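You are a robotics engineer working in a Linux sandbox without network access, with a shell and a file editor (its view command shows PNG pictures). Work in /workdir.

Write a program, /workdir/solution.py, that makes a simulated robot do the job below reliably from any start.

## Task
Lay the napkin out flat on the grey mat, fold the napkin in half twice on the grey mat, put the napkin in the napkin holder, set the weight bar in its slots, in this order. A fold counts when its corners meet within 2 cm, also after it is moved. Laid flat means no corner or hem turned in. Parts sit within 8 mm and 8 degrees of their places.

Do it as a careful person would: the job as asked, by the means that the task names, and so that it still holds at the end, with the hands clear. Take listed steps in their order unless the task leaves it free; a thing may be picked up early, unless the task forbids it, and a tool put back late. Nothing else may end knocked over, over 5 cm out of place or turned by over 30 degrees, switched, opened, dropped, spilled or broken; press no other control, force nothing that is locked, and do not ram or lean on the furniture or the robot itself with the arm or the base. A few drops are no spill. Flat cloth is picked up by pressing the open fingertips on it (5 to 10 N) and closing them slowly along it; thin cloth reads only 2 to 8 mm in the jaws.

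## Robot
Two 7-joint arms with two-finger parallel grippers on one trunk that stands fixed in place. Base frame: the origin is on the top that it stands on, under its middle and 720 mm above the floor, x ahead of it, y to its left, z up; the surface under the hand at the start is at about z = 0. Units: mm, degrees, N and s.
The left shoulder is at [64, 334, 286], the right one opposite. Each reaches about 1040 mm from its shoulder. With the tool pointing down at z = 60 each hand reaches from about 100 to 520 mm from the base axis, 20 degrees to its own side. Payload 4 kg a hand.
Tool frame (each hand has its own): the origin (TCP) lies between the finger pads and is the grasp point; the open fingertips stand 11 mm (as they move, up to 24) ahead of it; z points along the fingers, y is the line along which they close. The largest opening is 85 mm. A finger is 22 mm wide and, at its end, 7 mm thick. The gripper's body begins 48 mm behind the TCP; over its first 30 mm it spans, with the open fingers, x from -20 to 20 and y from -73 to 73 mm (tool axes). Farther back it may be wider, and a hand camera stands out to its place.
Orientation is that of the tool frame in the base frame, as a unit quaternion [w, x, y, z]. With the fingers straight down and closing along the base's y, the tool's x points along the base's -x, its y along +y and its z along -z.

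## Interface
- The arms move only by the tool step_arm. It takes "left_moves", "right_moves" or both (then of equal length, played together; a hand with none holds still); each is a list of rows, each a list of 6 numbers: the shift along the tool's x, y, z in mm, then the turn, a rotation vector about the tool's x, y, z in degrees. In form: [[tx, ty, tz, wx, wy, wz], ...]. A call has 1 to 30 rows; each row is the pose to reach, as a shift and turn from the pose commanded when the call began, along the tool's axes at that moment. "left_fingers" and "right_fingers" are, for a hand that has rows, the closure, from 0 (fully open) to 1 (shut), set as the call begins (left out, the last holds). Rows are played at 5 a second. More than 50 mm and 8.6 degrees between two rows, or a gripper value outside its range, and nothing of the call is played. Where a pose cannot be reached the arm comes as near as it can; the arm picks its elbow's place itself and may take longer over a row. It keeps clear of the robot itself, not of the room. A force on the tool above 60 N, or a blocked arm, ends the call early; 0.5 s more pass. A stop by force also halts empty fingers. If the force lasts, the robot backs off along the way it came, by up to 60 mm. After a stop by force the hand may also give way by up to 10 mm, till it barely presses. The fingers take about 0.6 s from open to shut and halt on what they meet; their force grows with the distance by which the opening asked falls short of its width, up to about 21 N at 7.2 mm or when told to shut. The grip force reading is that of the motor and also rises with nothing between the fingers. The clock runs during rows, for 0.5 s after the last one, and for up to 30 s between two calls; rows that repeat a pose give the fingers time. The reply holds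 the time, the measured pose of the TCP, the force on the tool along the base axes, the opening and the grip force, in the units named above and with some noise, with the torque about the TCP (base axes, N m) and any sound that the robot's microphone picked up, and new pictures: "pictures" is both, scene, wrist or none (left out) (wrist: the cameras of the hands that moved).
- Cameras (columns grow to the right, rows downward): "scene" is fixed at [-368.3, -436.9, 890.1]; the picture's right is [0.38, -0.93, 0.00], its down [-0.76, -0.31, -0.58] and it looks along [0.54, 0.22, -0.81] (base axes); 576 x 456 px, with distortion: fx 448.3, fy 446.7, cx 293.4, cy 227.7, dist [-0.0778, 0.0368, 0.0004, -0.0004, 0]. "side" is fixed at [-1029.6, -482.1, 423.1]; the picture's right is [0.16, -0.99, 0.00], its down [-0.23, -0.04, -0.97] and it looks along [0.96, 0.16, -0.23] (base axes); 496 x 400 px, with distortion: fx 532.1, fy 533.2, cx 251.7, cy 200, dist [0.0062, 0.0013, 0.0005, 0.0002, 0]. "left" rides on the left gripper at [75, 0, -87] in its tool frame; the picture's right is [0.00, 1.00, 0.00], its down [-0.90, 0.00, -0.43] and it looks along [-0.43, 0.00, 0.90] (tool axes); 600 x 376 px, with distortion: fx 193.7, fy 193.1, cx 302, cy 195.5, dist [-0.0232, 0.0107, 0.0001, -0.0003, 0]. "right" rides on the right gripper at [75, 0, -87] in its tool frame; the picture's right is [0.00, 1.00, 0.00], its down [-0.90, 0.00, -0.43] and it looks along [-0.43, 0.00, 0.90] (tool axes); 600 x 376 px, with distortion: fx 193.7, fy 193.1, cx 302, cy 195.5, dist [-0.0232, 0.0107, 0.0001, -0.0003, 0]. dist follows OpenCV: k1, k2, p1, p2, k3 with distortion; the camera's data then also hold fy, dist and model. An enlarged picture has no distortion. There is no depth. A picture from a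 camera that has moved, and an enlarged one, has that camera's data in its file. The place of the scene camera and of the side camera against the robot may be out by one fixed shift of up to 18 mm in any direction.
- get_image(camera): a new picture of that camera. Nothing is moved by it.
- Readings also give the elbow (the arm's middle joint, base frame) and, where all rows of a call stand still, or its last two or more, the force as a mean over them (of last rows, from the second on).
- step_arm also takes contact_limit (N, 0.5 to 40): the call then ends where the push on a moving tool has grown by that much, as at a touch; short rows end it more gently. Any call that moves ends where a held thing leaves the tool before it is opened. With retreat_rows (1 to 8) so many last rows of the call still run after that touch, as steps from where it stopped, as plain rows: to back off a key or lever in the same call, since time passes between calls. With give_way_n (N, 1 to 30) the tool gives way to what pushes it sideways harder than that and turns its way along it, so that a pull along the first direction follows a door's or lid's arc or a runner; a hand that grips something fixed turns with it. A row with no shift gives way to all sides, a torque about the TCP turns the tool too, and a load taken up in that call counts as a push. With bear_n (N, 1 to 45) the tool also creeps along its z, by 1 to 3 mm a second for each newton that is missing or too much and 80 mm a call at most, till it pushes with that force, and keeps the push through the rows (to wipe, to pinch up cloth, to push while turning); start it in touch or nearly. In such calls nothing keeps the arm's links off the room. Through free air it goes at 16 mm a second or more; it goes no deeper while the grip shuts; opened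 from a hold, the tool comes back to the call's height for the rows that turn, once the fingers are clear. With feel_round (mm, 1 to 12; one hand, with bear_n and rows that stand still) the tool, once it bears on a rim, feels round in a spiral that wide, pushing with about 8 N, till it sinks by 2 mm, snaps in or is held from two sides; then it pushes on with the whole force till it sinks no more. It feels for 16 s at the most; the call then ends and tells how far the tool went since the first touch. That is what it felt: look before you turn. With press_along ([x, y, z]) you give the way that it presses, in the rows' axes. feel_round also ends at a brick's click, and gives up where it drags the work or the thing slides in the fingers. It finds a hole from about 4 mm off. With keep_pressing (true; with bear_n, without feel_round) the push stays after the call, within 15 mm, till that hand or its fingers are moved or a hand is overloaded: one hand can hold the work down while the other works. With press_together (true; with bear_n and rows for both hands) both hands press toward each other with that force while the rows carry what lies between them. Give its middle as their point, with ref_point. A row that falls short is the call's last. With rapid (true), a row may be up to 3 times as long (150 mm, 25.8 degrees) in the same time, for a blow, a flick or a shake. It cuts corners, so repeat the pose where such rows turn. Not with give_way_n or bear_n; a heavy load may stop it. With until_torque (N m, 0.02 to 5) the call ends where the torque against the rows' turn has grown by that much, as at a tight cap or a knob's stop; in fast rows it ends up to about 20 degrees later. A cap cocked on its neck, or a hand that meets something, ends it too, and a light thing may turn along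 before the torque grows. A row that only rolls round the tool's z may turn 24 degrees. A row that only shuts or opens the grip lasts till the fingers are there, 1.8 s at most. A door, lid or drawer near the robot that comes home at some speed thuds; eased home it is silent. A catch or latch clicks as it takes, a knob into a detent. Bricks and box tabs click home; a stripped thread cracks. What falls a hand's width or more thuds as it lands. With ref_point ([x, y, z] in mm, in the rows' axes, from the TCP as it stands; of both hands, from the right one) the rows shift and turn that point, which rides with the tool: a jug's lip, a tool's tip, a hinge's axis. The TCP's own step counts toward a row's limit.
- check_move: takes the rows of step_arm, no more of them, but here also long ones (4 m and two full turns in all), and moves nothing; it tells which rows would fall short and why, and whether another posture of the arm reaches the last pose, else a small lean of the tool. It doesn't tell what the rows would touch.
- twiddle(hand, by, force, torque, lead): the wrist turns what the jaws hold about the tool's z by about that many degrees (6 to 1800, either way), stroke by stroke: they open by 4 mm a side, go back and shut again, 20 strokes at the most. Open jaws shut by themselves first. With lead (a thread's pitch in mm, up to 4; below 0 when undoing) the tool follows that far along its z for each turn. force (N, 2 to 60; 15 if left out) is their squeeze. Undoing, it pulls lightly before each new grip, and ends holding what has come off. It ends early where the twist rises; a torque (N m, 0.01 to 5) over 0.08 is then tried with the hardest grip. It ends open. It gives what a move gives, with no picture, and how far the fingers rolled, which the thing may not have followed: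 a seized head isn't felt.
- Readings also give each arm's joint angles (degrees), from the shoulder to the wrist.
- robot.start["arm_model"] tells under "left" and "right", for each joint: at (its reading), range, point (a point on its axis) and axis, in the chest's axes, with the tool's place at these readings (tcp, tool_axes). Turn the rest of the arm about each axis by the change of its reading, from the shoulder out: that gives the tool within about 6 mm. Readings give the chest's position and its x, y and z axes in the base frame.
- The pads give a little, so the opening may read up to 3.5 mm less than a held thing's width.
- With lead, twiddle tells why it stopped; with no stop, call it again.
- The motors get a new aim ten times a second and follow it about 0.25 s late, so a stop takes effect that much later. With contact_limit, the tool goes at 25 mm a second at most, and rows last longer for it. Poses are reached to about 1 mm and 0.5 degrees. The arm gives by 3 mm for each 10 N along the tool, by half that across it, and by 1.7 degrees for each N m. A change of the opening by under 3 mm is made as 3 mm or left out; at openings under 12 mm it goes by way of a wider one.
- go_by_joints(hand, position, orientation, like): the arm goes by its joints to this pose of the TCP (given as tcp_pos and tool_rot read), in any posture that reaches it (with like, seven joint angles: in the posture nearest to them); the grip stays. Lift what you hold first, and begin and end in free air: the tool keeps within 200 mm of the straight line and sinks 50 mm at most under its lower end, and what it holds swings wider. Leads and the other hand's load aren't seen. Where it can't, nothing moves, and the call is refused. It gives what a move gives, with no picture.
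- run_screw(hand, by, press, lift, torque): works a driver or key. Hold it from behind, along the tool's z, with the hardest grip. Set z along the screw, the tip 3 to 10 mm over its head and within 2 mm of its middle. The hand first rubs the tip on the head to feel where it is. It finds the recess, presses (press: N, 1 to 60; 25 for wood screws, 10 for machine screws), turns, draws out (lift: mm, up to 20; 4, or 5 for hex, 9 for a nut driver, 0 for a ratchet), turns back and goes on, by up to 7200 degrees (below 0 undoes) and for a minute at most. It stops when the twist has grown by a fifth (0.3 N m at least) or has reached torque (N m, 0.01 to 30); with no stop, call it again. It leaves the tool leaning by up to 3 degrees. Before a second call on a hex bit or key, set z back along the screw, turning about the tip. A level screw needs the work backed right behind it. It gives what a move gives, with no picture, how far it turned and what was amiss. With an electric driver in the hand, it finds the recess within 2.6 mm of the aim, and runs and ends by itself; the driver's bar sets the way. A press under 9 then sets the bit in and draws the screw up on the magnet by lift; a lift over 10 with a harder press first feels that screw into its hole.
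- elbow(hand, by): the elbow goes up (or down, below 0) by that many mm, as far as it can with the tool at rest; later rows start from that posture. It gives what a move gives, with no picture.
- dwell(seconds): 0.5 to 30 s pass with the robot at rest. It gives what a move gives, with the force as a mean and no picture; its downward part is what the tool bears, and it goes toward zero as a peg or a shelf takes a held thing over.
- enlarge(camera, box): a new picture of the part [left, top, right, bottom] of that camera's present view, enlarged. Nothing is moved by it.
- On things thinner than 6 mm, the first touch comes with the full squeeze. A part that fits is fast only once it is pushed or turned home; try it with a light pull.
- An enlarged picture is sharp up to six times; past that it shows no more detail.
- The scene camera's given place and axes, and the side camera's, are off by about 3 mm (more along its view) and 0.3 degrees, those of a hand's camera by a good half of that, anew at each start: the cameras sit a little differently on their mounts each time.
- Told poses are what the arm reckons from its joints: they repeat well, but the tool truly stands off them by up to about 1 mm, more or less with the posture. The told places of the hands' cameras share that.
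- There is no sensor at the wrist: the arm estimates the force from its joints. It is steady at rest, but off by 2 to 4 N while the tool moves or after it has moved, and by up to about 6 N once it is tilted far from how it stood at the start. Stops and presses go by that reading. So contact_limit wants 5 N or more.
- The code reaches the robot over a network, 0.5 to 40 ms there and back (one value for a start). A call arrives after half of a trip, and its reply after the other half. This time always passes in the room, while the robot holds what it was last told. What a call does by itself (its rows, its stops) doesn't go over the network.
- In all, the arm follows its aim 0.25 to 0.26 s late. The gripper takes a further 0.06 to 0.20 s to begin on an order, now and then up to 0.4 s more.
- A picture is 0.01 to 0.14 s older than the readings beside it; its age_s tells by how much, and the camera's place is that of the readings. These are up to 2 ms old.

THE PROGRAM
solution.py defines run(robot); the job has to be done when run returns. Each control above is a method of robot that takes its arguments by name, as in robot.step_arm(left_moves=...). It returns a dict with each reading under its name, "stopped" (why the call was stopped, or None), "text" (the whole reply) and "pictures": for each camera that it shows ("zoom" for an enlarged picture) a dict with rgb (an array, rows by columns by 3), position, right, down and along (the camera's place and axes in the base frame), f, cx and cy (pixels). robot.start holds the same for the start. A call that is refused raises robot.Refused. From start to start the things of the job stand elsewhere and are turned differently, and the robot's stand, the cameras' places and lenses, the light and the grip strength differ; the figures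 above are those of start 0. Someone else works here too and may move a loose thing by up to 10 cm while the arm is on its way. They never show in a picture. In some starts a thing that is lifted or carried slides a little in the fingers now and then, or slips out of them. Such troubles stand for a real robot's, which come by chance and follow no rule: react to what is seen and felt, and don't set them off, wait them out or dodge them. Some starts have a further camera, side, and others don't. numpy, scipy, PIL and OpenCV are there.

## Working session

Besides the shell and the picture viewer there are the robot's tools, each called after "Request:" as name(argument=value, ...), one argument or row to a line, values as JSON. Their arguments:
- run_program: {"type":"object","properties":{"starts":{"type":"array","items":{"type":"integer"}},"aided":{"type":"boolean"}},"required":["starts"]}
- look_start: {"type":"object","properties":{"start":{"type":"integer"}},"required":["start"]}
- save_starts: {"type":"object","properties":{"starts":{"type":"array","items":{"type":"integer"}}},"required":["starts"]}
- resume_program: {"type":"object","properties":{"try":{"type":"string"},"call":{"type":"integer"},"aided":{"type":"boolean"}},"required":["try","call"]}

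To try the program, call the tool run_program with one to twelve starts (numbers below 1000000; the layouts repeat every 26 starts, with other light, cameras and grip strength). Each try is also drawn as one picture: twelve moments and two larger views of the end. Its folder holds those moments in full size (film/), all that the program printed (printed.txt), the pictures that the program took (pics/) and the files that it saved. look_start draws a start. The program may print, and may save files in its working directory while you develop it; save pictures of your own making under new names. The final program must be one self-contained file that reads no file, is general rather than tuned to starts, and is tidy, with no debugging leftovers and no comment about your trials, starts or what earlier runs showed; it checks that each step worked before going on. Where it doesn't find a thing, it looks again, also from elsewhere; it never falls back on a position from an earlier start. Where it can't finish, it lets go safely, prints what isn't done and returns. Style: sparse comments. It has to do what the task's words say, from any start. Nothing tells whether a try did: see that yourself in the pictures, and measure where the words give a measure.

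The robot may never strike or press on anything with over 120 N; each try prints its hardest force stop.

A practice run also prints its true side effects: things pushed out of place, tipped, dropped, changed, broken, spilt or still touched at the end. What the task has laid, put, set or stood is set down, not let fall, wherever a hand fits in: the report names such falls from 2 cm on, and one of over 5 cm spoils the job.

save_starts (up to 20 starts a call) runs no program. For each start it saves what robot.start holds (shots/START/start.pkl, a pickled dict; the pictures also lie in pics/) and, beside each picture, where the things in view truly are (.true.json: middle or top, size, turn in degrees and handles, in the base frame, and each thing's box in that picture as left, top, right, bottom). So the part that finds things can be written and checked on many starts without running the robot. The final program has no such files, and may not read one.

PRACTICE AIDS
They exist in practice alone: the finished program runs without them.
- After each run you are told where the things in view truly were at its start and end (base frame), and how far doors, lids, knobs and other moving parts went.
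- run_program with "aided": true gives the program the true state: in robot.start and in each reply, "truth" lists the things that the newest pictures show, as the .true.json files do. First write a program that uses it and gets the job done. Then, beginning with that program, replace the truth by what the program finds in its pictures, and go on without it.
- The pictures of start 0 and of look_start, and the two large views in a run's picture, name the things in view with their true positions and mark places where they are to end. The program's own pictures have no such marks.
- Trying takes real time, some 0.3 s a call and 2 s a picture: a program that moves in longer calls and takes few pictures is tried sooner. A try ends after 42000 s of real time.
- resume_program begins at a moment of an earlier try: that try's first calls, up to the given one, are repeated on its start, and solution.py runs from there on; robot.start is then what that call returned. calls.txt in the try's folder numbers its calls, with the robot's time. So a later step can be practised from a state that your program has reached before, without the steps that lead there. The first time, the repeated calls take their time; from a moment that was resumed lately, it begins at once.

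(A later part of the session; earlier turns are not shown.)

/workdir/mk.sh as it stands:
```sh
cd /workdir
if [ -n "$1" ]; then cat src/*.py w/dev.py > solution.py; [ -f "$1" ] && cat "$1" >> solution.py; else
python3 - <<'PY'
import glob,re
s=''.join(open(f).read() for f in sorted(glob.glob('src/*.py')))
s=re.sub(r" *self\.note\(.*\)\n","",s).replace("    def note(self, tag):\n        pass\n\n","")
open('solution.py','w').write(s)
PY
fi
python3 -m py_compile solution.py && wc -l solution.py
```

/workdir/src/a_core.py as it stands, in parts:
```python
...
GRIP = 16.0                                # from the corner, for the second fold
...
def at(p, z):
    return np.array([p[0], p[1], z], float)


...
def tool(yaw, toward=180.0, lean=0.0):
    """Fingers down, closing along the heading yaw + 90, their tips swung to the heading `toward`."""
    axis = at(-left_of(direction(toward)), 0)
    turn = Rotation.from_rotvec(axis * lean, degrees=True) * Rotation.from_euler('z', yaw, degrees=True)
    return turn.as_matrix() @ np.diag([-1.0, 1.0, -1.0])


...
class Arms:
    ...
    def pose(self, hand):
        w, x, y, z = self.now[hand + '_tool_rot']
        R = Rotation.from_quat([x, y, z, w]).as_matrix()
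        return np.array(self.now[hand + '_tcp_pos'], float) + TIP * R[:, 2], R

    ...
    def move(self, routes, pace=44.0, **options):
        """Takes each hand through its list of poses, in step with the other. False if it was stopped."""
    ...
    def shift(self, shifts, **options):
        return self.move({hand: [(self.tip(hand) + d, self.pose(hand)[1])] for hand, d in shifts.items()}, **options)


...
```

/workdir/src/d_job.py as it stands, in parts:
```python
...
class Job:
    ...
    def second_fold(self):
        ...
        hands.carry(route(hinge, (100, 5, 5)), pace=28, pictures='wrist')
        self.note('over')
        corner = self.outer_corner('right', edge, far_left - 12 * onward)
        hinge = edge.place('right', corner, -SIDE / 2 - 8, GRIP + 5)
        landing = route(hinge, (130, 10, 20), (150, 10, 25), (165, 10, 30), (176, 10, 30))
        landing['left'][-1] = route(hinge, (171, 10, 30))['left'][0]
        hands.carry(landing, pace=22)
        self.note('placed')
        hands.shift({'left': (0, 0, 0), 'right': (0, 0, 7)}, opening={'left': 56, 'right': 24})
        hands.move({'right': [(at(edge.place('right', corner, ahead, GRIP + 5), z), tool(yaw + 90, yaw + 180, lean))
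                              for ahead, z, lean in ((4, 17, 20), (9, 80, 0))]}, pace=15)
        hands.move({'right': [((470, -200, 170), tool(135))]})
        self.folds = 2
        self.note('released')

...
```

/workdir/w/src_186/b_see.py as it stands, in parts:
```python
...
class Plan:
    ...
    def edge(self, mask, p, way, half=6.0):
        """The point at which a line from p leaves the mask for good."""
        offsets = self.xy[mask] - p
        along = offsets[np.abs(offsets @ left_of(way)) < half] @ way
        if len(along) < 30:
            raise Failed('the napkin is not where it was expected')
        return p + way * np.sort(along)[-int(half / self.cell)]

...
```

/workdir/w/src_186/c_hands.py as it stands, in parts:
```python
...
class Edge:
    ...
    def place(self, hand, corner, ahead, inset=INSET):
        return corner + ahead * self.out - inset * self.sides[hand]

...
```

```bash
cd /workdir && cat src/a_core.py src/c_hands.py
```

```text
"""Lay a napkin flat, fold it twice, put it in its holder and set the weight bar on it."""
from collections import Counter
from contextlib import suppress
from itertools import combinations

import cv2
import numpy as np
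from scipy.spatial.transform import Rotation

HANDS = ('left', 'right')
TIP = 24.0                                 # shut fingertips ahead of the TCP
WRIST = 333.0                              # wrist behind the shut fingertips
CAMERA = np.array([75.0, 0.0, -87.0])      # hand camera in the tool frame
OPENING = 85.0
BASES = {'left': np.array([60.0, 330.0]), 'right': np.array([60.0, -330.0])}
FOOT = 46.0                                # radius of the arms' feet and of the trunk's foot
HOVER = 75.0

SIDE = 375.0                               # of the napkin
ASKEW = -5.0                               # turned so, most of the open napkin fits on the mat beside the feet
BITE, INSET = 31.0, 7.5                    # cloth gathered at a corner; fingers' middle from the side hem
FIRM = 1.3                                 # least opening read with a ridge of cloth in the fingers
DOUBLE = 1.85                              # least opening read with two flat layers
DEPTH = 31.0                               # of a grip on the faces of the cloth
GRIP = 16.0                                # from the corner, for the second fold
HELD = 33.0                                # cloth between the pads once they have shut
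STAGGER = 6.0                              # of the first fold's layers; the second fold takes it up
AXLE = 130.0                               # behind the hand; the trailing napkin turns about it
RIM, POSTS = 20.0, 42.0                    # heights of the holder
PARK = np.array([600.0, -570.0])           # for the bar, clear of the folding and the carrying


class Failed(Exception):
    """A step did not work."""


class Unclear(Failed):
    """A picture does not show what was looked for."""


def unit(v):
    v = np.asarray(v, float)
    return v / max(np.linalg.norm(v), 1e-9)


def heading(v):
    return float(np.degrees(np.arctan2(v[1], v[0])))


def direction(degrees):
    return np.array([np.cos(np.radians(degrees)), np.sin(np.radians(degrees))])


def left_of(v):
    return np.array([-v[1], v[0]])


def wrap(degrees, low, period=180.0):
    return (degrees - low) % period + low


def at(p, z):
    return np.array([p[0], p[1], z], float)


def each(value, hand):
    return value[hand] if isinstance(value, dict) else value


def tool(yaw, toward=180.0, lean=0.0):
    """Fingers down, closing along the heading yaw + 90, their tips swung to the heading `toward`."""
    axis = at(-left_of(direction(toward)), 0)
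    turn = Rotation.from_rotvec(axis * lean, degrees=True) * Rotation.from_euler('z', yaw, degrees=True)
    return turn.as_matrix() @ np.diag([-1.0, 1.0, -1.0])


def slanted(yaw=0.0):
    """The tool leaning so that its camera looks straight down."""
    return tool(yaw, yaw + 180, 25)


def on_knob(p, yaw, height):
    """The pose in which the hand holds the weight bar with its foot at that height."""
    R = slanted(yaw)
    return at(p, height + 24) + 9 * R[:, 2], R


def reachable(hand, p, yaw, free=False):
    """The most upright tool that reaches p; unless free, it leans only about its closing axis."""
    out = np.asarray(p[:2]) - BASES[hand]
    back = unit(out) if free else direction(yaw) * np.sign(direction(yaw) @ out)
    leans = [lean for lean in range(41) if np.linalg.norm(out + back * WRIST * np.sin(np.radians(lean))) > 268]
    return tool(yaw, heading(-back), min(leans, default=40))


def touch_height(R, opening):
    """Height of the shut fingertips' place at which the fingers meet the table."""
    drawn_back = np.interp(opening, [0, 40, 50, 65, 85], [0, 0, 1.5, 5, 12])
    return 11 * abs(R[2, 0]) + (7 + opening / 2) * abs(R[2, 1]) + drawn_back * R[2, 2]


class Arms:
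    """Moves the hands; a pose is (place of the shut fingertips, rotation matrix)."""

    def __init__(self, robot):
        self.robot = robot
        self.now = robot.start
        self.shut = dict.fromkeys(HANDS, False)

    def pose(self, hand):
        w, x, y, z = self.now[hand + '_tool_rot']
        R = Rotation.from_quat([x, y, z, w]).as_matrix()
        return np.array(self.now[hand + '_tcp_pos'], float) + TIP * R[:, 2], R

    def tip(self, hand):
        return self.pose(hand)[0]

    def width(self, hand):
        return self.now[hand + '_grip_width']

    def force(self, hand):
        return np.array(self.now[hand + '_wrist_force'], float)

    def step(self, rows, opening=None, **options):
        for hand, moves in rows.items():
            options[hand + '_moves'] = moves
            if opening is not None:
                options[hand + '_fingers'] = float(1 - each(opening, hand) / OPENING)
                self.shut[hand] = each(opening, hand) == 0
        self.now = self.robot.step_arm(**options)
        stopped = self.now['stopped']
        if stopped and 'held thing' not in stopped and 'contact_limit' not in options:
            raise Failed('an arm was stopped: ' + stopped)
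        return not stopped

    def stay(self, hands, rows=1, **options):
        return self.step({hand: [[0.0] * 6] * rows for hand in hands}, **options)

    def move(self, routes, pace=44.0, **options):
        """Takes each hand through its list of poses, in step with the other. False if it was stopped."""
        paths = {hand: [self.pose(hand)] for hand in routes}
        for leg in range(max(map(len, routes.values()))):
            legs, count = {}, 1
            for hand, route in routes.items():
                p0, R0 = paths[hand][-1]
                p1, R1 = route[min(leg, len(route) - 1)]
                turn = Rotation.from_matrix(R0.T @ R1).as_rotvec()
                legs[hand] = p0, p1 - p0, R0, turn
                count = max(count, np.linalg.norm(p1 - p0) / pace, np.degrees(np.linalg.norm(turn)) / 7.8)
            count = int(np.ceil(count))
            for hand, (p0, shift, R0, turn) in legs.items():
                paths[hand] += [(p0 + shift * k / count, R0 @ Rotation.from_rotvec(turn * k / count).as_matrix())
                                for k in range(1, count + 1)]
        total = len(next(iter(paths.values())))
        for first in range(1, total, 30):
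            rows = {hand: self.rows(hand, path[first:first + 30]) for hand, path in paths.items()}
            if not self.step(rows, **options):
                return False
            if any(np.linalg.norm(self.tip(hand) - path[:first + 30][-1][0]) > 18 for hand, path in paths.items()):
                raise Failed('an arm could not reach its place')
        return True

    def rows(self, hand, path):
        p0, R0 = self.pose(hand)
        return [[*map(float, R0.T @ (p - TIP * R[:, 2] - p0 + TIP * R0[:, 2])),
                 *map(float, Rotation.from_matrix(R0.T @ R).as_rotvec(degrees=True))] for p, R in path]

    def swing(self, hand, pose, like):
        """Goes to a pose by the joints, in the posture nearest to the given angles."""
        p, R = pose
        x, y, z, w = map(float, Rotation.from_matrix(R).as_quat())
        self.now = self.robot.go_by_joints(hand=hand, position=list(map(float, p - TIP * R[:, 2])), orientation=[w, x, y, z], like=like)
        if self.now['stopped']:
            raise Failed('an arm was stopped: ' + self.now['stopped'])

    def raise_elbows(self):
        for hand in HANDS:
            if abs(self.now[hand + '_joint angles'][2]) > 55:
                self.now = self.robot.elbow(hand=hand, by=300)

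    def shift(self, shifts, **options):
        return self.move({hand: [(self.tip(hand) + d, self.pose(hand)[1])] for hand, d in shifts.items()}, **options)


def camera_pose(place, R):
    return np.asarray(place, float) - R @ CAMERA + TIP * R[:, 2], R


class Hands(Arms):
    """What the fingers can do with cloth. Goals map a hand to (place on the table, rotation matrix)."""

    def hover(self, goals, opening=None, height=HOVER, **options):
        self.move({hand: [(at(p, height), R)] for hand, (p, R) in goals.items()}, opening=opening, pictures='wrist', **options)

    def rise(self, hands, height=HOVER, **options):
        self.move({hand: [(at(self.tip(hand), height), self.pose(hand)[1])] for hand in hands}, **options)

    def press(self, goals, opening, force=8.0, level=0.0):
        """Sets the fingertips down; gives the height at which each hand found the cloth."""
        lowest = {hand: touch_height(R, each(opening, hand)) for hand, (_, R) in goals.items()}
        self.move({hand: [(at(p, level + z + lowest[hand]), R) for z in (25, 1.5)] for hand, (p, R) in goals.items()}, pace=25)
        for _ in range(5):
            self.stay(goals, 2, bear_n=force)
            if all(-self.force(hand) @ self.pose(hand)[1][:, 2] > force - 2.5 for hand in goals):
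                break
        return {hand: self.tip(hand)[2] - lowest[hand] for hand in goals}

    def glide(self, goals, opening, floors, **options):
        self.move({hand: [(at(p, floors[hand] + touch_height(R, each(opening, hand))), R)] for hand, (p, R) in goals.items()},
                  opening=opening, **options)

    def drag(self, starts, ends, pace=20, force=8.0, level=0.0):
        """Presses shut fingers on the cloth and slides it."""
        self.hover(starts, 0)
        self.glide(ends, 0, self.press(starts, 0, force, level), pace=pace)
        self.shift({hand: -70 * self.pose(hand)[1][:, 2] for hand in ends})

    def pinch(self, goals, opening, level=0.0):
        """Pushes up a ridge of cloth in each hand."""
        self.press(goals, opening, level=level)
        self.stay(goals, 1, bear_n=8.0, opening=0)
        self.settle(goals)

    def settle(self, hands):
        """A ridge that wedges the fingers settles when they let go and shut again."""
        for opening in (24, 32, 40):
            wedged = [hand for hand in hands if self.width(hand) > 5.5]
            if wedged:
                self.stay(wedged, 1, opening=opening)
                self.stay(wedged, 1, opening=0)

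    def gather(self, hands, aim):
        """Pinches till each hand has a firm grip. For the hands that lack one, aim gives goals and an opening."""
        for attempt in range(4):
            goals, opening = aim(hands, attempt)
            self.pinch(goals, opening)
            hands = [hand for hand in hands if self.width(hand) < FIRM]
            if not hands:
                return
            self.stay(hands, 1, opening=opening)
            self.rise(hands, 30)
        raise Failed('the fingers got no grip on the napkin')

    def holds(self, hand):
        return self.shut[hand] and self.width(hand) > 0.6

    def check_grip(self, hands):
        if not all(self.holds(hand) for hand in hands):
            raise Failed('the fingers are empty')

    def carry(self, routes, **options):
        if not self.move(routes, **options):
            self.stay(routes)
            self.check_grip(routes)
            self.move({hand: route[-1:] for hand, route in routes.items()}, **options)
        self.check_grip(routes)

    def stretch(self, span):
        """Takes the hands apart, to a span or till the cloth between them is taut. Gives the span reached."""
        def apart(by, **options):
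            return self.shift({'left': (0, by / 2, 0), 'right': (0, -by / 2, 0)}, **options)
        slack = span - (self.tip('left') - self.tip('right'))[1]
        if slack > 3 and not apart(slack, pace=2.5, contact_limit=8.0):
            apart(-9)
            span = (self.tip('left') - self.tip('right'))[1]
        self.check_grip(HANDS)
        return span

    def plan(self, hand, middle, level=1.5, reach=110):
        """The surroundings of a point in the hand's newest picture."""
        return Plan(self.now['pictures'][hand], middle - reach, middle + reach, level, 0.75, fingers=True)

    def corner(self, hand, guess, outward, level=1.5):
        plan = self.plan(hand, guess, level)
        found = plan.corner(plan.cloth(), guess, unit(outward))
        if found is None:
            raise Unclear('a corner of the napkin is not where it was expected')
        return found


class Edge:
    """The side of the napkin that the hands work on: its outward direction, and each hand's end and yaw."""

    def __init__(self, out, left, yaws):
        self.out, self.sides, self.yaws = out, {'left': left, 'right': -left}, yaws

    def place(self, hand, corner, ahead, inset=INSET):
        return corner + ahead * self.out - inset * self.sides[hand]

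    def goals(self, corners, ahead, inset=INSET, lean=0.0):
        return {hand: (self.place(hand, p, each(ahead, hand), each(inset, hand)), tool(self.yaws[hand], heading(-self.out), each(lean, hand)))
                for hand, p in corners.items()}

    def route(self, corners, *stations):
        """Poses beside the corners; a station is (how far ahead, height, lean of the tips against that way)."""
        return {hand: [(at(self.place(hand, p, each(ahead, hand)), each(z, hand)), tool(self.yaws[hand], heading(-self.out), each(lean, hand)))
                       for ahead, z, lean in stations] for hand, p in corners.items()}
```

```bash
cd /workdir && cat src/b_see.py
```

```text
def project(picture, points):
    axes = np.array([picture['right'], picture['down'], picture['along']], float)
    q = (np.asarray(points, float) - picture['position']) @ axes.T
    x, y = (q[..., i] / np.maximum(q[..., 2], 1e-3) for i in (0, 1))
    if picture.get('dist') is not None:
        k1, k2, p1, p2, k3 = picture['dist']
        r2 = np.minimum(x * x + y * y, 6.0)
        k = 1 + r2 * (k1 + r2 * (k2 + r2 * k3))
        x, y = (x * k + 2 * p1 * x * y + p2 * (r2 + 2 * x * x), y * k + p1 * (r2 + 2 * y * y) + 2 * p2 * x * y)
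    return np.stack([picture['cx'] + picture['f'] * x, picture['cy'] + picture.get('fy', picture['f']) * y], -1)


def disc(radius):
    return cv2.getStructuringElement(cv2.MORPH_ELLIPSE, (2 * int(radius) + 1,) * 2)


def opened(mask, radius):
    return cv2.morphologyEx(mask.astype(np.uint8), cv2.MORPH_OPEN, disc(radius)) > 0


def closed(mask, radius):
    return cv2.morphologyEx(mask.astype(np.uint8), cv2.MORPH_CLOSE, disc(radius)) > 0


def grown(mask, radius):
    return cv2.dilate(mask.astype(np.uint8), disc(radius)) > 0


def largest(mask):
    count, labels, stats, _ = cv2.connectedComponentsWithStats(mask.astype(np.uint8))
    return labels == 1 + np.argmax(stats[1:, cv2.CC_STAT_AREA]) if count > 1 else mask


class Plan:
    """A picture redrawn as seen from straight above, on a level plane; rows run along x, columns along y."""

    def __init__(self, picture, low, high, z=0.0, cell=1.5, fingers=False):
        self.low, self.cell = np.array(low, float), cell
        x, y = np.meshgrid(np.arange(low[0], high[0], cell), np.arange(low[1], high[1], cell), indexing='ij')
        self.xy = np.stack([x, y], -1)
        uv = project(picture, np.stack([x, y, np.full_like(x, z)], -1)).astype(np.float32)
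        height, width = picture['rgb'].shape[:2]
        self.seen = self.clear = (uv > 1).all(-1) & (uv < [width - 2, height - 2]).all(-1)
        if fingers:
            u, v = (uv - [picture['cx'], picture['cy']]).transpose(2, 0, 1) / picture['f']
            self.clear = self.seen & ((v < 0.05) | (np.abs(u) > 0.6 + v))
        self.rgb = cv2.remap(np.asarray(picture['rgb'], np.float32), uv[..., 0], uv[..., 1], cv2.INTER_LINEAR,
                             borderMode=cv2.BORDER_REPLICATE) + 4

    def outline(self, mask):
        contours, _ = cv2.findContours(mask.astype(np.uint8), cv2.RETR_EXTERNAL, cv2.CHAIN_APPROX_NONE)
        return max(contours, key=len)[:, 0, ::-1] * self.cell + self.low

    def wood(self):
        """About one on the wooden top, about zero on everything grey, black or red."""
        yellow = cv2.GaussianBlur(self.rgb[..., 1] - self.rgb[..., 2], (0, 0), 0.7)
        low, high = np.percentile(yellow[self.seen], (15, 92))
        return np.clip((yellow - low) / max(high - low, 10), 0, 0.8) / 0.8

    def moved(self, values, by):
        shift = np.float32([[1, 0, by[1] / self.cell], [0, 1, by[0] / self.cell]])
        return cv2.warpAffine(values, shift, values.shape[1::-1], borderMode=cv2.BORDER_REPLICATE)

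    def corner(self, mask, guess, outward, reach=45.0):
        """The mask's corner near a guess and the directions of its two hems, the clockwise one first."""
        contours, _ = cv2.findContours(mask.astype(np.uint8), cv2.RETR_EXTERNAL, cv2.CHAIN_APPROX_NONE)
        cells = np.concatenate([np.zeros((0, 2), int)] + [c[:, 0, ::-1] for c in contours if len(c) > 80])
        points = cells[~grown(~self.clear, 5 / self.cell)[tuple(cells.T)]] * self.cell + self.low
        near = points[np.linalg.norm(points - guess, axis=1) < reach]
        if len(near) < 20:
            return None
        tip = near[np.argmax(near @ outward)]
        away = np.linalg.norm(points - tip, axis=1)
        lines = []
        for side in (1, -1):
            hem = points[(away > 7) & (away < 36) & (side * (points - tip) @ left_of(outward) > 0)]
            if len(hem) < 10:
                return None
            line = cv2.fitLine(hem.astype(np.float32), cv2.DIST_HUBER, 1.0, 0.01, 0.01)[:, 0].astype(float)
            lines.append((line[2:], line[:2] * np.sign(line[:2] @ (line[2:] - tip))))
        (a, u), (b, v) = lines
        if abs(u @ v) > 0.6:
            return None
        crossing = a + np.linalg.solve(np.array([u, -v]).T, b - a)[0] * u
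        return (crossing if np.linalg.norm(crossing - tip) < 8 else tip), u, v

    def edge(self, mask, p, way, half=6.0):
        """The point at which a line from p leaves the mask for good."""
        offsets = self.xy[mask] - p
        along = offsets[np.abs(offsets @ left_of(way)) < half] @ way
        if len(along) < 30:
            raise Failed('the napkin is not where it was expected')
        return p + way * np.sort(along)[-int(half / self.cell)]

    def stripes(self):
        return opened(self.cloth() & ~self.red(), 1.5 / self.cell)

    def first_stripe(self, p, way):
        """How far from p the middle of the first stripe lies that crosses a line, or None."""
        offsets = self.xy[self.stripes()] - p
        along = offsets[(np.abs(offsets @ left_of(way)) < 8) & (offsets @ way > 22) & (offsets @ way < 75)] @ way
        if len(along) * self.cell ** 2 < 50:
            return None
        return np.median(along[along < np.percentile(along, 5) + 10])

    def top_corner(self, guess, along, across, stripe):
        """The uppermost layer's corner, told by where its first stripe ends; both directions point inward."""
        lengths, widths = np.arange(50, -35, -1.0), np.arange(-24, 24.1, 0.5)
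        cells = (guess + lengths[:, None, None] * along + (stripe + widths[:, None]) * across - self.low) / self.cell
        rows = cv2.remap(self.stripes().astype(np.uint8), *cells.astype(np.float32).transpose(2, 0, 1)[::-1], cv2.INTER_NEAREST) > 0
        if not rows[0].any():
            return None
        track = [min(widths[rows[0]], key=abs)]
        for row in rows:
            near = widths[row & (np.abs(widths - track[-1]) < 8)]
            if len(near) < 6:
                break
            track.append(near.mean())
            if len(track) > 9 and abs(track[-1] - track[-5]) > 2.8:
                del track[-2:]
                break
        return guess + lengths[len(track) - 2] * along + track[-4] * across if len(track) > 8 else None

    def even(self, mask):
        """Whether the stripes run the same way all over the cloth."""
        slope = np.stack(np.gradient(cv2.GaussianBlur(np.log(self.rgb[..., 1]), (0, 0), 1.5 / self.cell)), -1)
        depth = cv2.distanceTransform(mask.astype(np.uint8), cv2.DIST_L2, 5) * self.cell
        slope *= (depth > 16)[..., None]
        ways = np.linalg.eigh(np.einsum('ijk,ijl->kl', slope, slope))[1]
        along, across = (cv2.blur((slope @ way) ** 2, (int(60 / self.cell),) * 2) for way in ways.T)
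        return (along < 0.7 * across)[depth > 36].all()

    def red(self):
        r, g, b = np.log(cv2.GaussianBlur(self.rgb, (0, 0), 0.7)).transpose(2, 0, 1)
        return (r + b - 2 * g > 0.26) & (r - g > 0.3) & (r > np.log(35)) & self.seen

    def cloth(self):
        """The red cloth together with its light stripes."""
        red = opened(self.red(), 1)
        if not red.any():
            return red
        r, g, b = cv2.GaussianBlur(self.rgb, (0, 0), 0.7).transpose(2, 0, 1).copy()
        spread = 6 / self.cell
        shade = cv2.GaussianBlur(r * red, (0, 0), spread) / (cv2.GaussianBlur(red.astype(np.float32), (0, 0), spread) + 1e-6)
        stripes = b > 1.2 * cv2.morphologyEx(b, cv2.MORPH_OPEN, disc(10 / self.cell))
        stripes &= grown(red, 10 / self.cell) & self.seen & (r > 0.88 * shade)
        inner = stripes & closed(red, 6 / self.cell)
        stripes &= g / b < 1.07 * np.median((g / b)[inner if inner.any() else red])
        return opened(closed(red | stripes, 4.5 / self.cell), 4.5 / self.cell)

    def pile(self):
        """The folded cloth together with the light hems of its lower layers."""
        red, light = largest(closed(self.red(), 6 / self.cell)), self.rgb[..., 1]
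        stripes = light[red & self.stripes()]
        hems = grown(red, 9 / self.cell) & (light > 0.8 * np.median(stripes if len(stripes) else np.inf))
        return largest(opened(closed(red | hems, 3 / self.cell), 4 / self.cell))


class Box:
    """A rectangle that stands out by being wooden, or by not being so."""

    def __init__(self, length, width, wooden=False):
        self.half, self.wooden = np.array([length, width]) / 2, wooden
        self.size = np.linalg.norm(self.half)

    def scores(self, plan, yaws):
        values = (plan.wood() if self.wooden else 1 - plan.wood()).astype(np.float32)
        half = int((self.size + 10) / plan.cell)
        grid = np.stack(np.mgrid[-half:half + 1, -half:half + 1], -1) * plan.cell
        for yaw in yaws:
            inside = (self.half - np.abs(grid @ np.array([direction(yaw), direction(yaw + 90)]).T)).min(-1)
            shape = np.clip(inside / plan.cell + 0.5, 0, 1).astype(np.float32)
            kernel = shape - cv2.GaussianBlur(shape, (0, 0), 5 / plan.cell)
            yield cv2.filter2D(values, -1, kernel / (kernel * shape).sum())


class Bar:
    """A light shaft with a crosspiece at each end; each part differs in colour from both of its flanks."""
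    size = 128.0

    def scores(self, plan, yaws):
        light = (plan.rgb[..., 1] > 0.33 * np.percentile(plan.rgb[plan.seen][:, 1], 75)) & plan.seen & ~plan.red()
        colour = cv2.GaussianBlur(np.log(plan.rgb + 20), (0, 0), 1.2 / plan.cell)
        colour = 3 * colour - 2 * colour.mean(-1, keepdims=True)

        def line(flank):
            a, b = (colour - plan.moved(colour, side * flank) for side in (1, -1))
            a, b, between = (np.sqrt(np.einsum('ijk,ijk->ij', c, c)) for c in (a, b, a - b))
            return np.tanh(1.5 * np.maximum(a + b - between, 0)) * light
        for yaw in yaws:
            u, v = direction(yaw), direction(yaw + 90)
            shaft, cross = line((5 + 2 * plan.cell) * v), line((3.3 + 2 * plan.cell) * u)
            shaft = sum(plan.moved(shaft, t * u) for t in (-18, -6, 6, 18)) / 4
            parts = [plan.moved(shaft, t * u) for t in (-96, -48, 48, 96)]
            parts += [plan.moved(cross, end * 124.7 * u + arm * 10 * v) for end in (1, -1) for arm in (1, -1)]
            yield np.exp(np.log(np.array(parts) + 0.02).mean(0))


MAT, HOLDER, KNOB, BAR = Box(460, 520), Box(235, 235), Box(22, 22, wooden=True), Bar()


def locate(picture, shape, z, low, high, yaws):
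    """Score, place and heading of a shape whose middle lies between two points; found roughly and then finely."""
    scores = []
    for cell in (2.0, 0.8):
        plan = Plan(picture, np.subtract(low, shape.size + 20), np.add(high, shape.size + 20), z, cell)
        where = ((plan.xy >= low) & (plan.xy <= high)).all(-1)
        table = np.array([score[where] for score in shape.scores(plan, yaws)])
        turn, index = np.unravel_index(np.argmax(table), table.shape)
        scores.append(float(table[turn, index]))
        place, yaw = plan.xy[where][index], float(yaws[turn])
        low, high, yaws = place - 5, place + 5, yaw + np.arange(-2, 2.1, 0.25)
    return scores[0], place, yaw


def polygon_area(points):
    x, y = points[..., 0], points[..., 1]
    return (x * np.roll(y, -1, -1) - y * np.roll(x, -1, -1)).sum(-1) / 2


class Cloth:
    """The napkin's outline. Corners go near-left, near-right, far-right, far-left; side i starts at corner i."""

    def __init__(self, plan, mask):
        if mask.sum() * plan.cell ** 2 < 2000:
            raise Unclear('the napkin was not found')
        self.outline, self.even = plan.outline(mask), plan.even(mask)
        if polygon_area(self.outline) < 0:
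            self.outline = self.outline[::-1]
        self.area = polygon_area(self.outline)
        self.contour = self.outline.astype(np.float32)
        hull = cv2.approxPolyDP(cv2.convexHull(self.contour), 2.0, True)[:, 0].astype(float)
        if len(hull) < 4:
            hull = cv2.convexHull(self.contour)[:, 0].astype(float)
        fours = hull[np.array(list(combinations(range(len(hull)), 4)))]
        four = fours[np.argmax(np.abs(polygon_area(fours)))]
        if polygon_area(four) < 0:
            four = four[::-1]
        sides = np.array([unit(v) for v in np.roll(four, -1, 0) - four])
        self.corners = np.roll(four, -np.argmax(np.roll(sides[:, 1], 2) - sides[:, 1]), 0)
        self.lengths = np.linalg.norm(np.roll(self.corners, -1, 0) - self.corners, axis=1)
        self.centre = self.corners.mean(0)
        self.square = np.array([self.sharp_corner(i) for i in range(4)])
        self.sides = np.linalg.norm(np.roll(self.square, -1, 0) - self.square, axis=1)
        near_left, near_right, far_right, far_left = self.square
        self.far = unit(far_left + far_right - near_left - near_right - left_of(far_left + near_left - far_right - near_right))

    def measures(self, width, depth, slack, fill):
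        """Whether it is a rectangle of about that size."""
        diagonals = np.linalg.norm(self.corners[:2] - self.corners[2:], axis=1)
        return np.all(np.abs(self.lengths - [width, depth] * 2) < slack) and np.ptp(diagonals) < 2 * slack and self.area > fill * width * depth

    def flat(self):
        """Whether it lies open, with no corner or hem turned in."""
        return (self.even and self.measures(SIDE, SIDE, 24, 0.935) and self.sides.min() > SIDE - 20
                and all(self.depth(p) > -10 for p in self.square))

    def strip(self):
        return self.even and self.measures(SIDE, SIDE / 2, 24, 0.88) and np.all(np.abs(self.sides[1::2] - 181) < 14)

    def packet(self):
        return self.even and self.measures(SIDE / 2, SIDE / 2, 35, 0.82)

    def ends(self, far):
        """The left and the right end of the far or the near side, at least a hand's width apart."""
        left, right = self.corners[[3, 2] if far else [0, 1]]
        if left[1] - right[1] < 150:
            out = self.outline[:, 0] * (1 if far else -1)
            tip = self.outline[np.argmax(out)]
            other = self.outline[np.argmax(out + 10 * np.minimum(np.abs(self.outline[:, 1] - tip[1]), 180))]
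            right, left = sorted((tip, other), key=lambda p: p[1])
        return {'left': left, 'right': right}

    def side_points(self, i):
        a, b = (np.argmin(np.linalg.norm(self.outline - self.corners[k % 4], axis=1)) for k in (i, i + 1))
        return np.roll(self.outline, -a, 0)[:(b - a) % len(self.outline) + 1]

    def sharp_corner(self, i):
        """Where the two hems that meet at a corner cross."""
        lines = []
        for side in (i - 1, i):
            points = self.side_points(side)
            away = np.linalg.norm(points - self.corners[i], axis=1)
            points = points[(away > 10) & (away < 60)].astype(np.float32)
            if len(points) < 5:
                return self.corners[i]
            lines.append(cv2.fitLine(points, cv2.DIST_HUBER, 1.5, 0.01, 0.01)[:, 0].astype(float))
        a, b = lines
        t = np.linalg.lstsq(np.array([a[:2], -b[:2]]).T, b[2:] - a[2:], rcond=1e-2)[0]
        crossing = a[2:] + t[0] * a[:2]
        return crossing if np.linalg.norm(crossing - self.corners[i]) < 15 else self.corners[i]

    def depth(self, p):
        """How far p lies inside the outline."""
        return cv2.pointPolygonTest(self.contour, (float(p[0]), float(p[1])), True)

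    def inside(self, p, depth):
        """The first point from p toward the middle that lies so deep inside the outline."""
        way = unit(self.centre - p)
        for t in np.arange(0, np.linalg.norm(self.centre - p), 2.0):
            if self.depth(p + t * way) >= depth:
                return p + t * way
        return self.centre
```

```bash
cd /workdir && python3 - <<'PY'
p='src/d_job.py'; s=open(p).read()
old=s[s.index("        hands.shift({'left': (0, 0, 0), 'right': (0, 0, 7)}, opening={'left': 56, 'right': 24})"):s.index("        hands.move({'right': [((470, -200, 170), tool(135))]})")]
new='''        hands.shift({'left': (0, 0, 0), 'right': (0, 0, 7)}, opening=24)
        tip, R = hands.pose('left')
        sweep = {'left': [(at(tip[:2] + ahead * onward, z), R) for ahead, z in ((45, 24), (50, 80))],
                 'right': [(at(edge.place('right', corner, ahead, GRIP + 5), z), tool(yaw + 90, yaw + 180, lean))
                           for ahead, z, lean in ((4, 17, 20), (9, 80, 0))]}
        hands.move(sweep, pace=15)
'''
s=s.replace(old,new); open(p,'w').write(s)
PY
sh mk.sh dev; cat w/sm.py
```

```text
1414 solution.py
import sys,re,glob,json,numpy as np
f=lambda v:str(np.round(v).astype(int).tolist()).replace(' ','')
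for d in sorted(glob.glob('runs/%s_start*'%sys.argv[1]),key=lambda s:int(s.split('start')[1])):
    try: L=open(d+'/log.txt').read().split('\n')
    except Exception: print(d,'no log'); continue
    out=[];tray=False; H=np.array([100,-530 if int(d.split('start')[1])%26==5 else -580])
    for l in L:
        if 'TRAY' in l: tray=True
        m=re.search(r'TRUE folds (\d).*?top ([\d.]+) mid (\[.*?\]).*spread ([\d.]+) (\[.*)',l)
        if m:
            c=np.array(json.loads(m[5]),float)
            if m[1]=='1': out.append('F1 R%s L%s'%(f((c[2]-c[1])[:2]),f((c[3]-c[0])[:2])))
            if m[1]=='2': out.append('T%.0f@%s'%(float(m[4]),f(json.loads(m[3])[:2]-H)) if tray else 'F2 s%.0f'%float(m[4]))
            if m[1]=='0': out.append(re.search(r'open ([\d.]+)',l)[1].lstrip('0'))
            tray=False
        if 'LETGO' in l: out.append('!'+l[9:50])
        if '  X ' in l and 'X hold' not in l and 'BAR False' not in l: out.append(l[4:])
    print(d.split('start')[1]+':',' '.join(out))
```

Request:
run_program(
  starts=[144,145,146,147,148,149,150,151,152,153,154,155],
  aided=true,
)

```text
start 144: the program ran to its end; ended at 363 s after 175 calls; force stops 0; side effects: none; picture: runs/191_start144/film.png
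truly, at the start (base frame, mm): napkin middle [218.0, -121.0, 11.0], its own corners [[155.0, 64.0, 1.0], [55.0, -190.0, 1.0], [170.0, -231.0, 19.0], [315.0, -20.0, 4.0]], 52% lying open; grey mat top [182.0, -180.0, 0.0], turned -90.0 degrees; napkin holder top [100.0, -580.0, 4.0], turned -90.0 degrees; weight bar middle [280.0, -570.0, 17.0], turned -98.0 degrees; napkin holder middle [100.0, -580.0, 21.0], turned -90.0 degrees
truly, at the end (base frame, mm): napkin middle [95.0, -580.0, 8.0], its own corners [[187.0, -664.0, 5.0], [181.0, -663.0, 11.0], [186.0, -667.0, 11.0], [189.0, -672.0, 5.0]], 26% lying open; grey mat top [182.0, -180.0, 0.0], turned -90.0 degrees; napkin holder top [100.0, -580.0, 4.0], turned -90.0 degrees; weight bar middle [100.0, -581.0, 35.0], turned -90.0 degrees; napkin holder middle [100.0, -580.0, 21.0], turned -90.0 degrees

start 145: the program ran to its end; ended at 389 s after 198 calls; force stops 0; side effects: none; picture: runs/191_start145/film.png
truly, at the start (base frame, mm): napkin middle [253.0, -35.0, 11.0], its own corners [[91.0, 86.0, 1.0], [154.0, -182.0, 1.0], [311.0, -185.0, 3.0], [283.0, 127.0, 2.0]], 54% lying open; grey mat top [182.0, -180.0, 0.0], turned -90.0 degrees; napkin holder top [100.0, -580.0, 4.0], turned -90.0 degrees; weight bar middle [294.0, -616.0, 17.0], turned -77.0 degrees; napkin holder middle [100.0, -580.0, 21.0], turned -90.0 degrees
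truly, at the end (base frame, mm): napkin middle [94.0, -579.0, 8.0], its own corners [[186.0, -667.0, 5.0], [186.0, -659.0, 9.0], [191.0, -661.0, 9.0], [192.0, -666.0, 6.0]], 26% lying open; grey mat top [182.0, -180.0, 0.0], turned -90.0 degrees; napkin holder top [100.0, -580.0, 4.0], turned -90.0 degrees; weight bar middle [99.0, -581.0, 35.0], turned -90.0 degrees; napkin holder middle [100.0, -580.0, 21.0], turned -90.0 degrees

start 146: the program ran to its end; ended at 363 s after 184 calls; force stops 0; side effects: none; picture: runs/191_start146/film.png
truly, at the start (base frame, mm): napkin middle [270.0, -94.0, 10.0], its own corners [[187.0, 85.0, 1.0], [112.0, -180.0, 1.0], [231.0, -221.0, 9.0], [381.0, 42.0, 1.0]], 54% lying open; grey mat top [182.0, -180.0, 0.0], turned -90.0 degrees; napkin holder top [100.0, -580.0, 4.0], turned -90.0 degrees; weight bar middle [282.0, -525.0, 17.0], turned 96.0 degrees; napkin holder middle [100.0, -580.0, 21.0], turned -90.0 degrees
truly, at the end (base frame, mm): napkin middle [99.0, -588.0, 9.0], its own corners [[187.0, -676.0, 5.0], [177.0, -679.0, 10.0], [187.0, -681.0, 10.0], [186.0, -684.0, 5.0]], 26% lying open; grey mat top [182.0, -180.0, 0.0], turned -90.0 degrees; napkin holder top [100.0, -580.0, 4.0], turned -90.0 degrees; weight bar middle [99.0, -583.0, 35.0], turned 90.0 degrees; napkin holder middle [100.0, -580.0, 21.0], turned -90.0 degrees

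start 147: the program ran to its end; ended at 383 s after 190 calls; force stops 0; side effects: none; picture: runs/191_start147/film.png
truly, at the start (base frame, mm): napkin middle [255.0, -62.0, 9.0], its own corners [[172.0, 120.0, 8.0], [97.0, -141.0, 1.0], [232.0, -210.0, 8.0], [345.0, 53.0, 9.0]], 54% lying open; grey mat top [182.0, -180.0, 0.0], turned -90.0 degrees; napkin holder top [100.0, -580.0, 4.0], turned -90.0 degrees; weight bar middle [300.0, -514.0, 17.0], turned -86.0 degrees; napkin holder middle [100.0, -580.0, 21.0], turned -90.0 degrees
truly, at the end (base frame, mm): napkin middle [95.0, -586.0, 9.0], its own corners [[183.0, -673.0, 5.0], [178.0, -672.0, 10.0], [186.0, -678.0, 11.0], [189.0, -681.0, 5.0]], 25% lying open; grey mat top [182.0, -180.0, 0.0], turned -90.0 degrees; napkin holder top [100.0, -580.0, 4.0], turned -90.0 degrees; weight bar middle [99.0, -581.0, 35.0], turned -90.0 degrees; napkin holder middle [100.0, -580.0, 21.0], turned -90.0 degrees

start 148: the program ran to its end; ended at 886 s after 371 calls; force stops 0; side effects: none; picture: runs/191_start148/film.png
truly, at the start (base frame, mm): napkin middle [263.0, -122.0, 10.0], its own corners [[116.0, 21.0, 1.0], [142.0, -254.0, 1.0], [280.0, -261.0, 6.0], [336.0, 53.0, 28.0]], 55% lying open; grey mat top [182.0, -180.0, 0.0], turned -90.0 degrees; napkin holder top [100.0, -580.0, 4.0], turned -90.0 degrees; weight bar middle [272.0, -606.0, 17.0], turned -97.0 degrees; napkin holder middle [100.0, -580.0, 21.0], turned -90.0 degrees
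truly, at the end (base frame, mm): napkin middle [101.0, -578.0, 8.0], its own corners [[195.0, -671.0, 5.0], [182.0, -663.0, 12.0], [191.0, -665.0, 12.0], [192.0, -673.0, 5.0]], 26% lying open; grey mat top [182.0, -180.0, 0.0], turned -90.0 degrees; napkin holder top [100.0, -580.0, 4.0], turned -90.0 degrees; weight bar middle [266.0, -583.0, 13.0], turned -94.0 degrees; napkin holder middle [100.0, -580.0, 21.0], turned -90.0 degrees
Not done: set the weight bar in its slots
Troubles: the weight bar is not in the fingers; the fingers are empty; the weight bar was not found

start 149: the program ran to its end; ended at 373 s after 196 calls; force stops 0; side effects: none; picture: runs/191_start149/film.png
truly, at the start (base frame, mm): napkin middle [184.0, -84.0, 11.0], its own corners [[92.0, 95.0, 5.0], [24.0, -170.0, 1.0], [146.0, -222.0, 12.0], [303.0, 55.0, 9.0]], 53% lying open; grey mat top [182.0, -180.0, 0.0], turned -90.0 degrees; napkin holder top [100.0, -580.0, 4.0], turned -90.0 degrees; weight bar middle [279.0, -460.0, 17.0], turned 82.0 degrees
truly, at the end (base frame, mm): napkin middle [105.0, -579.0, 8.0], its own corners [[191.0, -674.0, 5.0], [180.0, -673.0, 10.0], [189.0, -676.0, 10.0], [191.0, -681.0, 5.0]], 26% lying open; grey mat top [182.0, -180.0, 0.0], turned -90.0 degrees; napkin holder top [100.0, -580.0, 4.0], turned -90.0 degrees; weight bar middle [100.0, -580.0, 35.0], turned 90.0 degrees; napkin holder middle [100.0, -580.0, 21.0], turned -90.0 degrees

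start 150: the program ran to its end; ended at 371 s after 181 calls; force stops 0; side effects: none; picture: runs/191_start150/film.png
truly, at the start (base frame, mm): napkin middle [206.0, -129.0, 11.0], its own corners [[112.0, 58.0, 1.0], [46.0, -214.0, 1.0], [200.0, -282.0, 4.0], [368.0, 8.0, 4.0]], 58% lying open; grey mat top [182.0, -180.0, 0.0], turned -90.0 degrees; napkin holder top [100.0, -580.0, 4.0], turned -90.0 degrees; weight bar middle [277.0, -476.0, 17.0], turned -90.0 degrees
truly, at the end (base frame, mm): napkin middle [99.0, -575.0, 8.0], its own corners [[192.0, -661.0, 5.0], [184.0, -662.0, 10.0], [191.0, -663.0, 9.0], [192.0, -666.0, 5.0]], 27% lying open; grey mat top [182.0, -180.0, 0.0], turned -90.0 degrees; napkin holder top [100.0, -580.0, 4.0], turned -90.0 degrees; weight bar middle [101.0, -579.0, 35.0], turned -90.0 degrees; napkin holder middle [100.0, -580.0, 21.0], turned -90.0 degrees

start 151: the program ran to its end; ended at 958 s after 406 calls; force stops 0; side effects: none; picture: runs/191_start151/film.png
truly, at the start (base frame, mm): napkin middle [215.0, -169.0, 11.0], its own corners [[146.0, 22.0, 1.0], [54.0, -237.0, 1.0], [178.0, -331.0, 14.0], [307.0, -50.0, 4.0]], 51% lying open; grey mat top [182.0, -180.0, 0.0], turned -90.0 degrees; napkin holder top [100.0, -580.0, 4.0], turned -90.0 degrees; weight bar middle [275.0, -540.0, 17.0], turned -88.0 degrees; napkin holder middle [100.0, -580.0, 21.0], turned -90.0 degrees
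truly, at the end (base frame, mm): napkin middle [97.0, -585.0, 8.0], its own corners [[186.0, -673.0, 5.0], [181.0, -671.0, 10.0], [187.0, -674.0, 10.0], [189.0, -679.0, 5.0]], 27% lying open; grey mat top [182.0, -180.0, 0.0], turned -90.0 degrees; napkin holder top [100.0, -579.0, 4.0], turned -90.0 degrees; weight bar middle [311.0, -604.0, 13.0], turned -94.0 degrees; napkin holder middle [100.0, -579.0, 21.0], turned -90.0 degrees
Not done: set the weight bar in its slots
Troubles: the fingers are empty; the weight bar was not found

start 152: the program ran to its end; ended at 419 s after 213 calls; force stops 0; side effects: none; picture: runs/191_start152/film.png
truly, at the start (base frame, mm): napkin middle [252.0, -140.0, 12.0], its own corners [[91.0, -24.0, 1.0], [150.0, -290.0, 1.0], [294.0, -282.0, 10.0], [325.0, 57.0, 27.0]], 52% lying open; grey mat top [182.0, -180.0, 0.0], turned -90.0 degrees; napkin holder top [100.0, -580.0, 4.0], turned -90.0 degrees; weight bar middle [291.0, -479.0, 17.0], turned -89.0 degrees; napkin holder middle [100.0, -580.0, 21.0], turned -90.0 degrees
truly, at the end (base frame, mm): napkin middle [98.0, -578.0, 8.0], its own corners [[188.0, -672.0, 5.0], [180.0, -663.0, 11.0], [186.0, -666.0, 11.0], [188.0, -672.0, 6.0]], 26% lying open; grey mat top [182.0, -180.0, 0.0], turned -90.0 degrees; napkin holder top [100.0, -580.0, 4.0], turned -90.0 degrees; weight bar middle [100.0, -580.0, 35.0], turned -90.0 degrees; napkin holder middle [100.0, -580.0, 21.0], turned -90.0 degrees

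start 153: the program ran to its end; ended at 382 s after 194 calls; force stops 0; side effects: none; picture: runs/191_start153/film.png
truly, at the start (base frame, mm): napkin middle [185.0, -159.0, 10.0], its own corners [[74.0, 9.0, 1.0], [41.0, -262.0, 1.0], [164.0, -279.0, 13.0], [278.0, -26.0, 2.0]], 54% lying open; grey mat top [182.0, -180.0, 0.0], turned -90.0 degrees; napkin holder top [100.0, -580.0, 4.0], turned -90.0 degrees; weight bar middle [272.0, -549.0, 17.0], turned -89.0 degrees; napkin holder middle [100.0, -580.0, 21.0], turned -90.0 degrees
truly, at the end (base frame, mm): napkin middle [103.0, -576.0, 9.0], its own corners [[192.0, -667.0, 5.0], [183.0, -666.0, 12.0], [191.0, -668.0, 12.0], [193.0, -672.0, 5.0]], 26% lying open; grey mat top [182.0, -180.0, 0.0], turned -90.0 degrees; napkin holder top [100.0, -580.0, 4.0], turned -90.0 degrees; weight bar middle [101.0, -582.0, 35.0], turned -90.0 degrees; napkin holder middle [100.0, -580.0, 21.0], turned -90.0 degrees

start 154: the program ran to its end; ended at 370 s after 184 calls; force stops 0; side effects: none; picture: runs/191_start154/film.png
truly, at the start (base frame, mm): napkin middle [266.0, -130.0, 12.0], its own corners [[101.0, -7.0, 1.0], [161.0, -273.0, 1.0], [314.0, -282.0, 11.0], [296.0, -13.0, 34.0]], 52% lying open; grey mat top [182.0, -180.0, 0.0], turned -90.0 degrees; napkin holder top [100.0, -580.0, 4.0], turned -90.0 degrees; weight bar middle [294.0, -608.0, 17.0], turned -114.0 degrees; napkin holder middle [100.0, -580.0, 21.0], turned -90.0 degrees
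truly, at the end (base frame, mm): napkin middle [96.0, -582.0, 8.0], its own corners [[190.0, -669.0, 5.0], [178.0, -670.0, 11.0], [189.0, -668.0, 11.0], [190.0, -677.0, 5.0]], 25% lying open; grey mat top [182.0, -180.0, 0.0], turned -90.0 degrees; napkin holder top [100.0, -580.0, 4.0], turned -90.0 degrees; weight bar middle [100.0, -580.0, 35.0], turned -90.0 degrees; napkin holder middle [100.0, -580.0, 21.0], turned -90.0 degrees

start 155: the program ran to its end; ended at 347 s after 168 calls; force stops 0; side effects: none; picture: runs/191_start155/film.png
truly, at the start (base frame, mm): napkin middle [247.0, -68.0, 10.0], its own corners [[165.0, 106.0, 1.0], [92.0, -159.0, 2.0], [211.0, -177.0, 2.0], [344.0, 56.0, 4.0]], 53% lying open; grey mat top [182.0, -180.0, 0.0], turned -90.0 degrees; napkin holder top [100.0, -580.0, 4.0], turned -90.0 degrees; weight bar middle [290.0, -459.0, 17.0], turned -103.0 degrees
truly, at the end (base frame, mm): napkin middle [105.0, -586.0, 8.0], its own corners [[186.0, -683.0, 5.0], [182.0, -676.0, 12.0], [195.0, -677.0, 11.0], [186.0, -687.0, 15.0]], 27% lying open; grey mat top [182.0, -180.0, 0.0], turned -90.0 degrees; napkin holder top [100.0, -580.0, 4.0], turned -90.0 degrees; weight bar middle [101.0, -583.0, 35.0], turned -90.0 degrees; napkin holder middle [100.0, -580.0, 21.0], turned -90.0 degrees
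```

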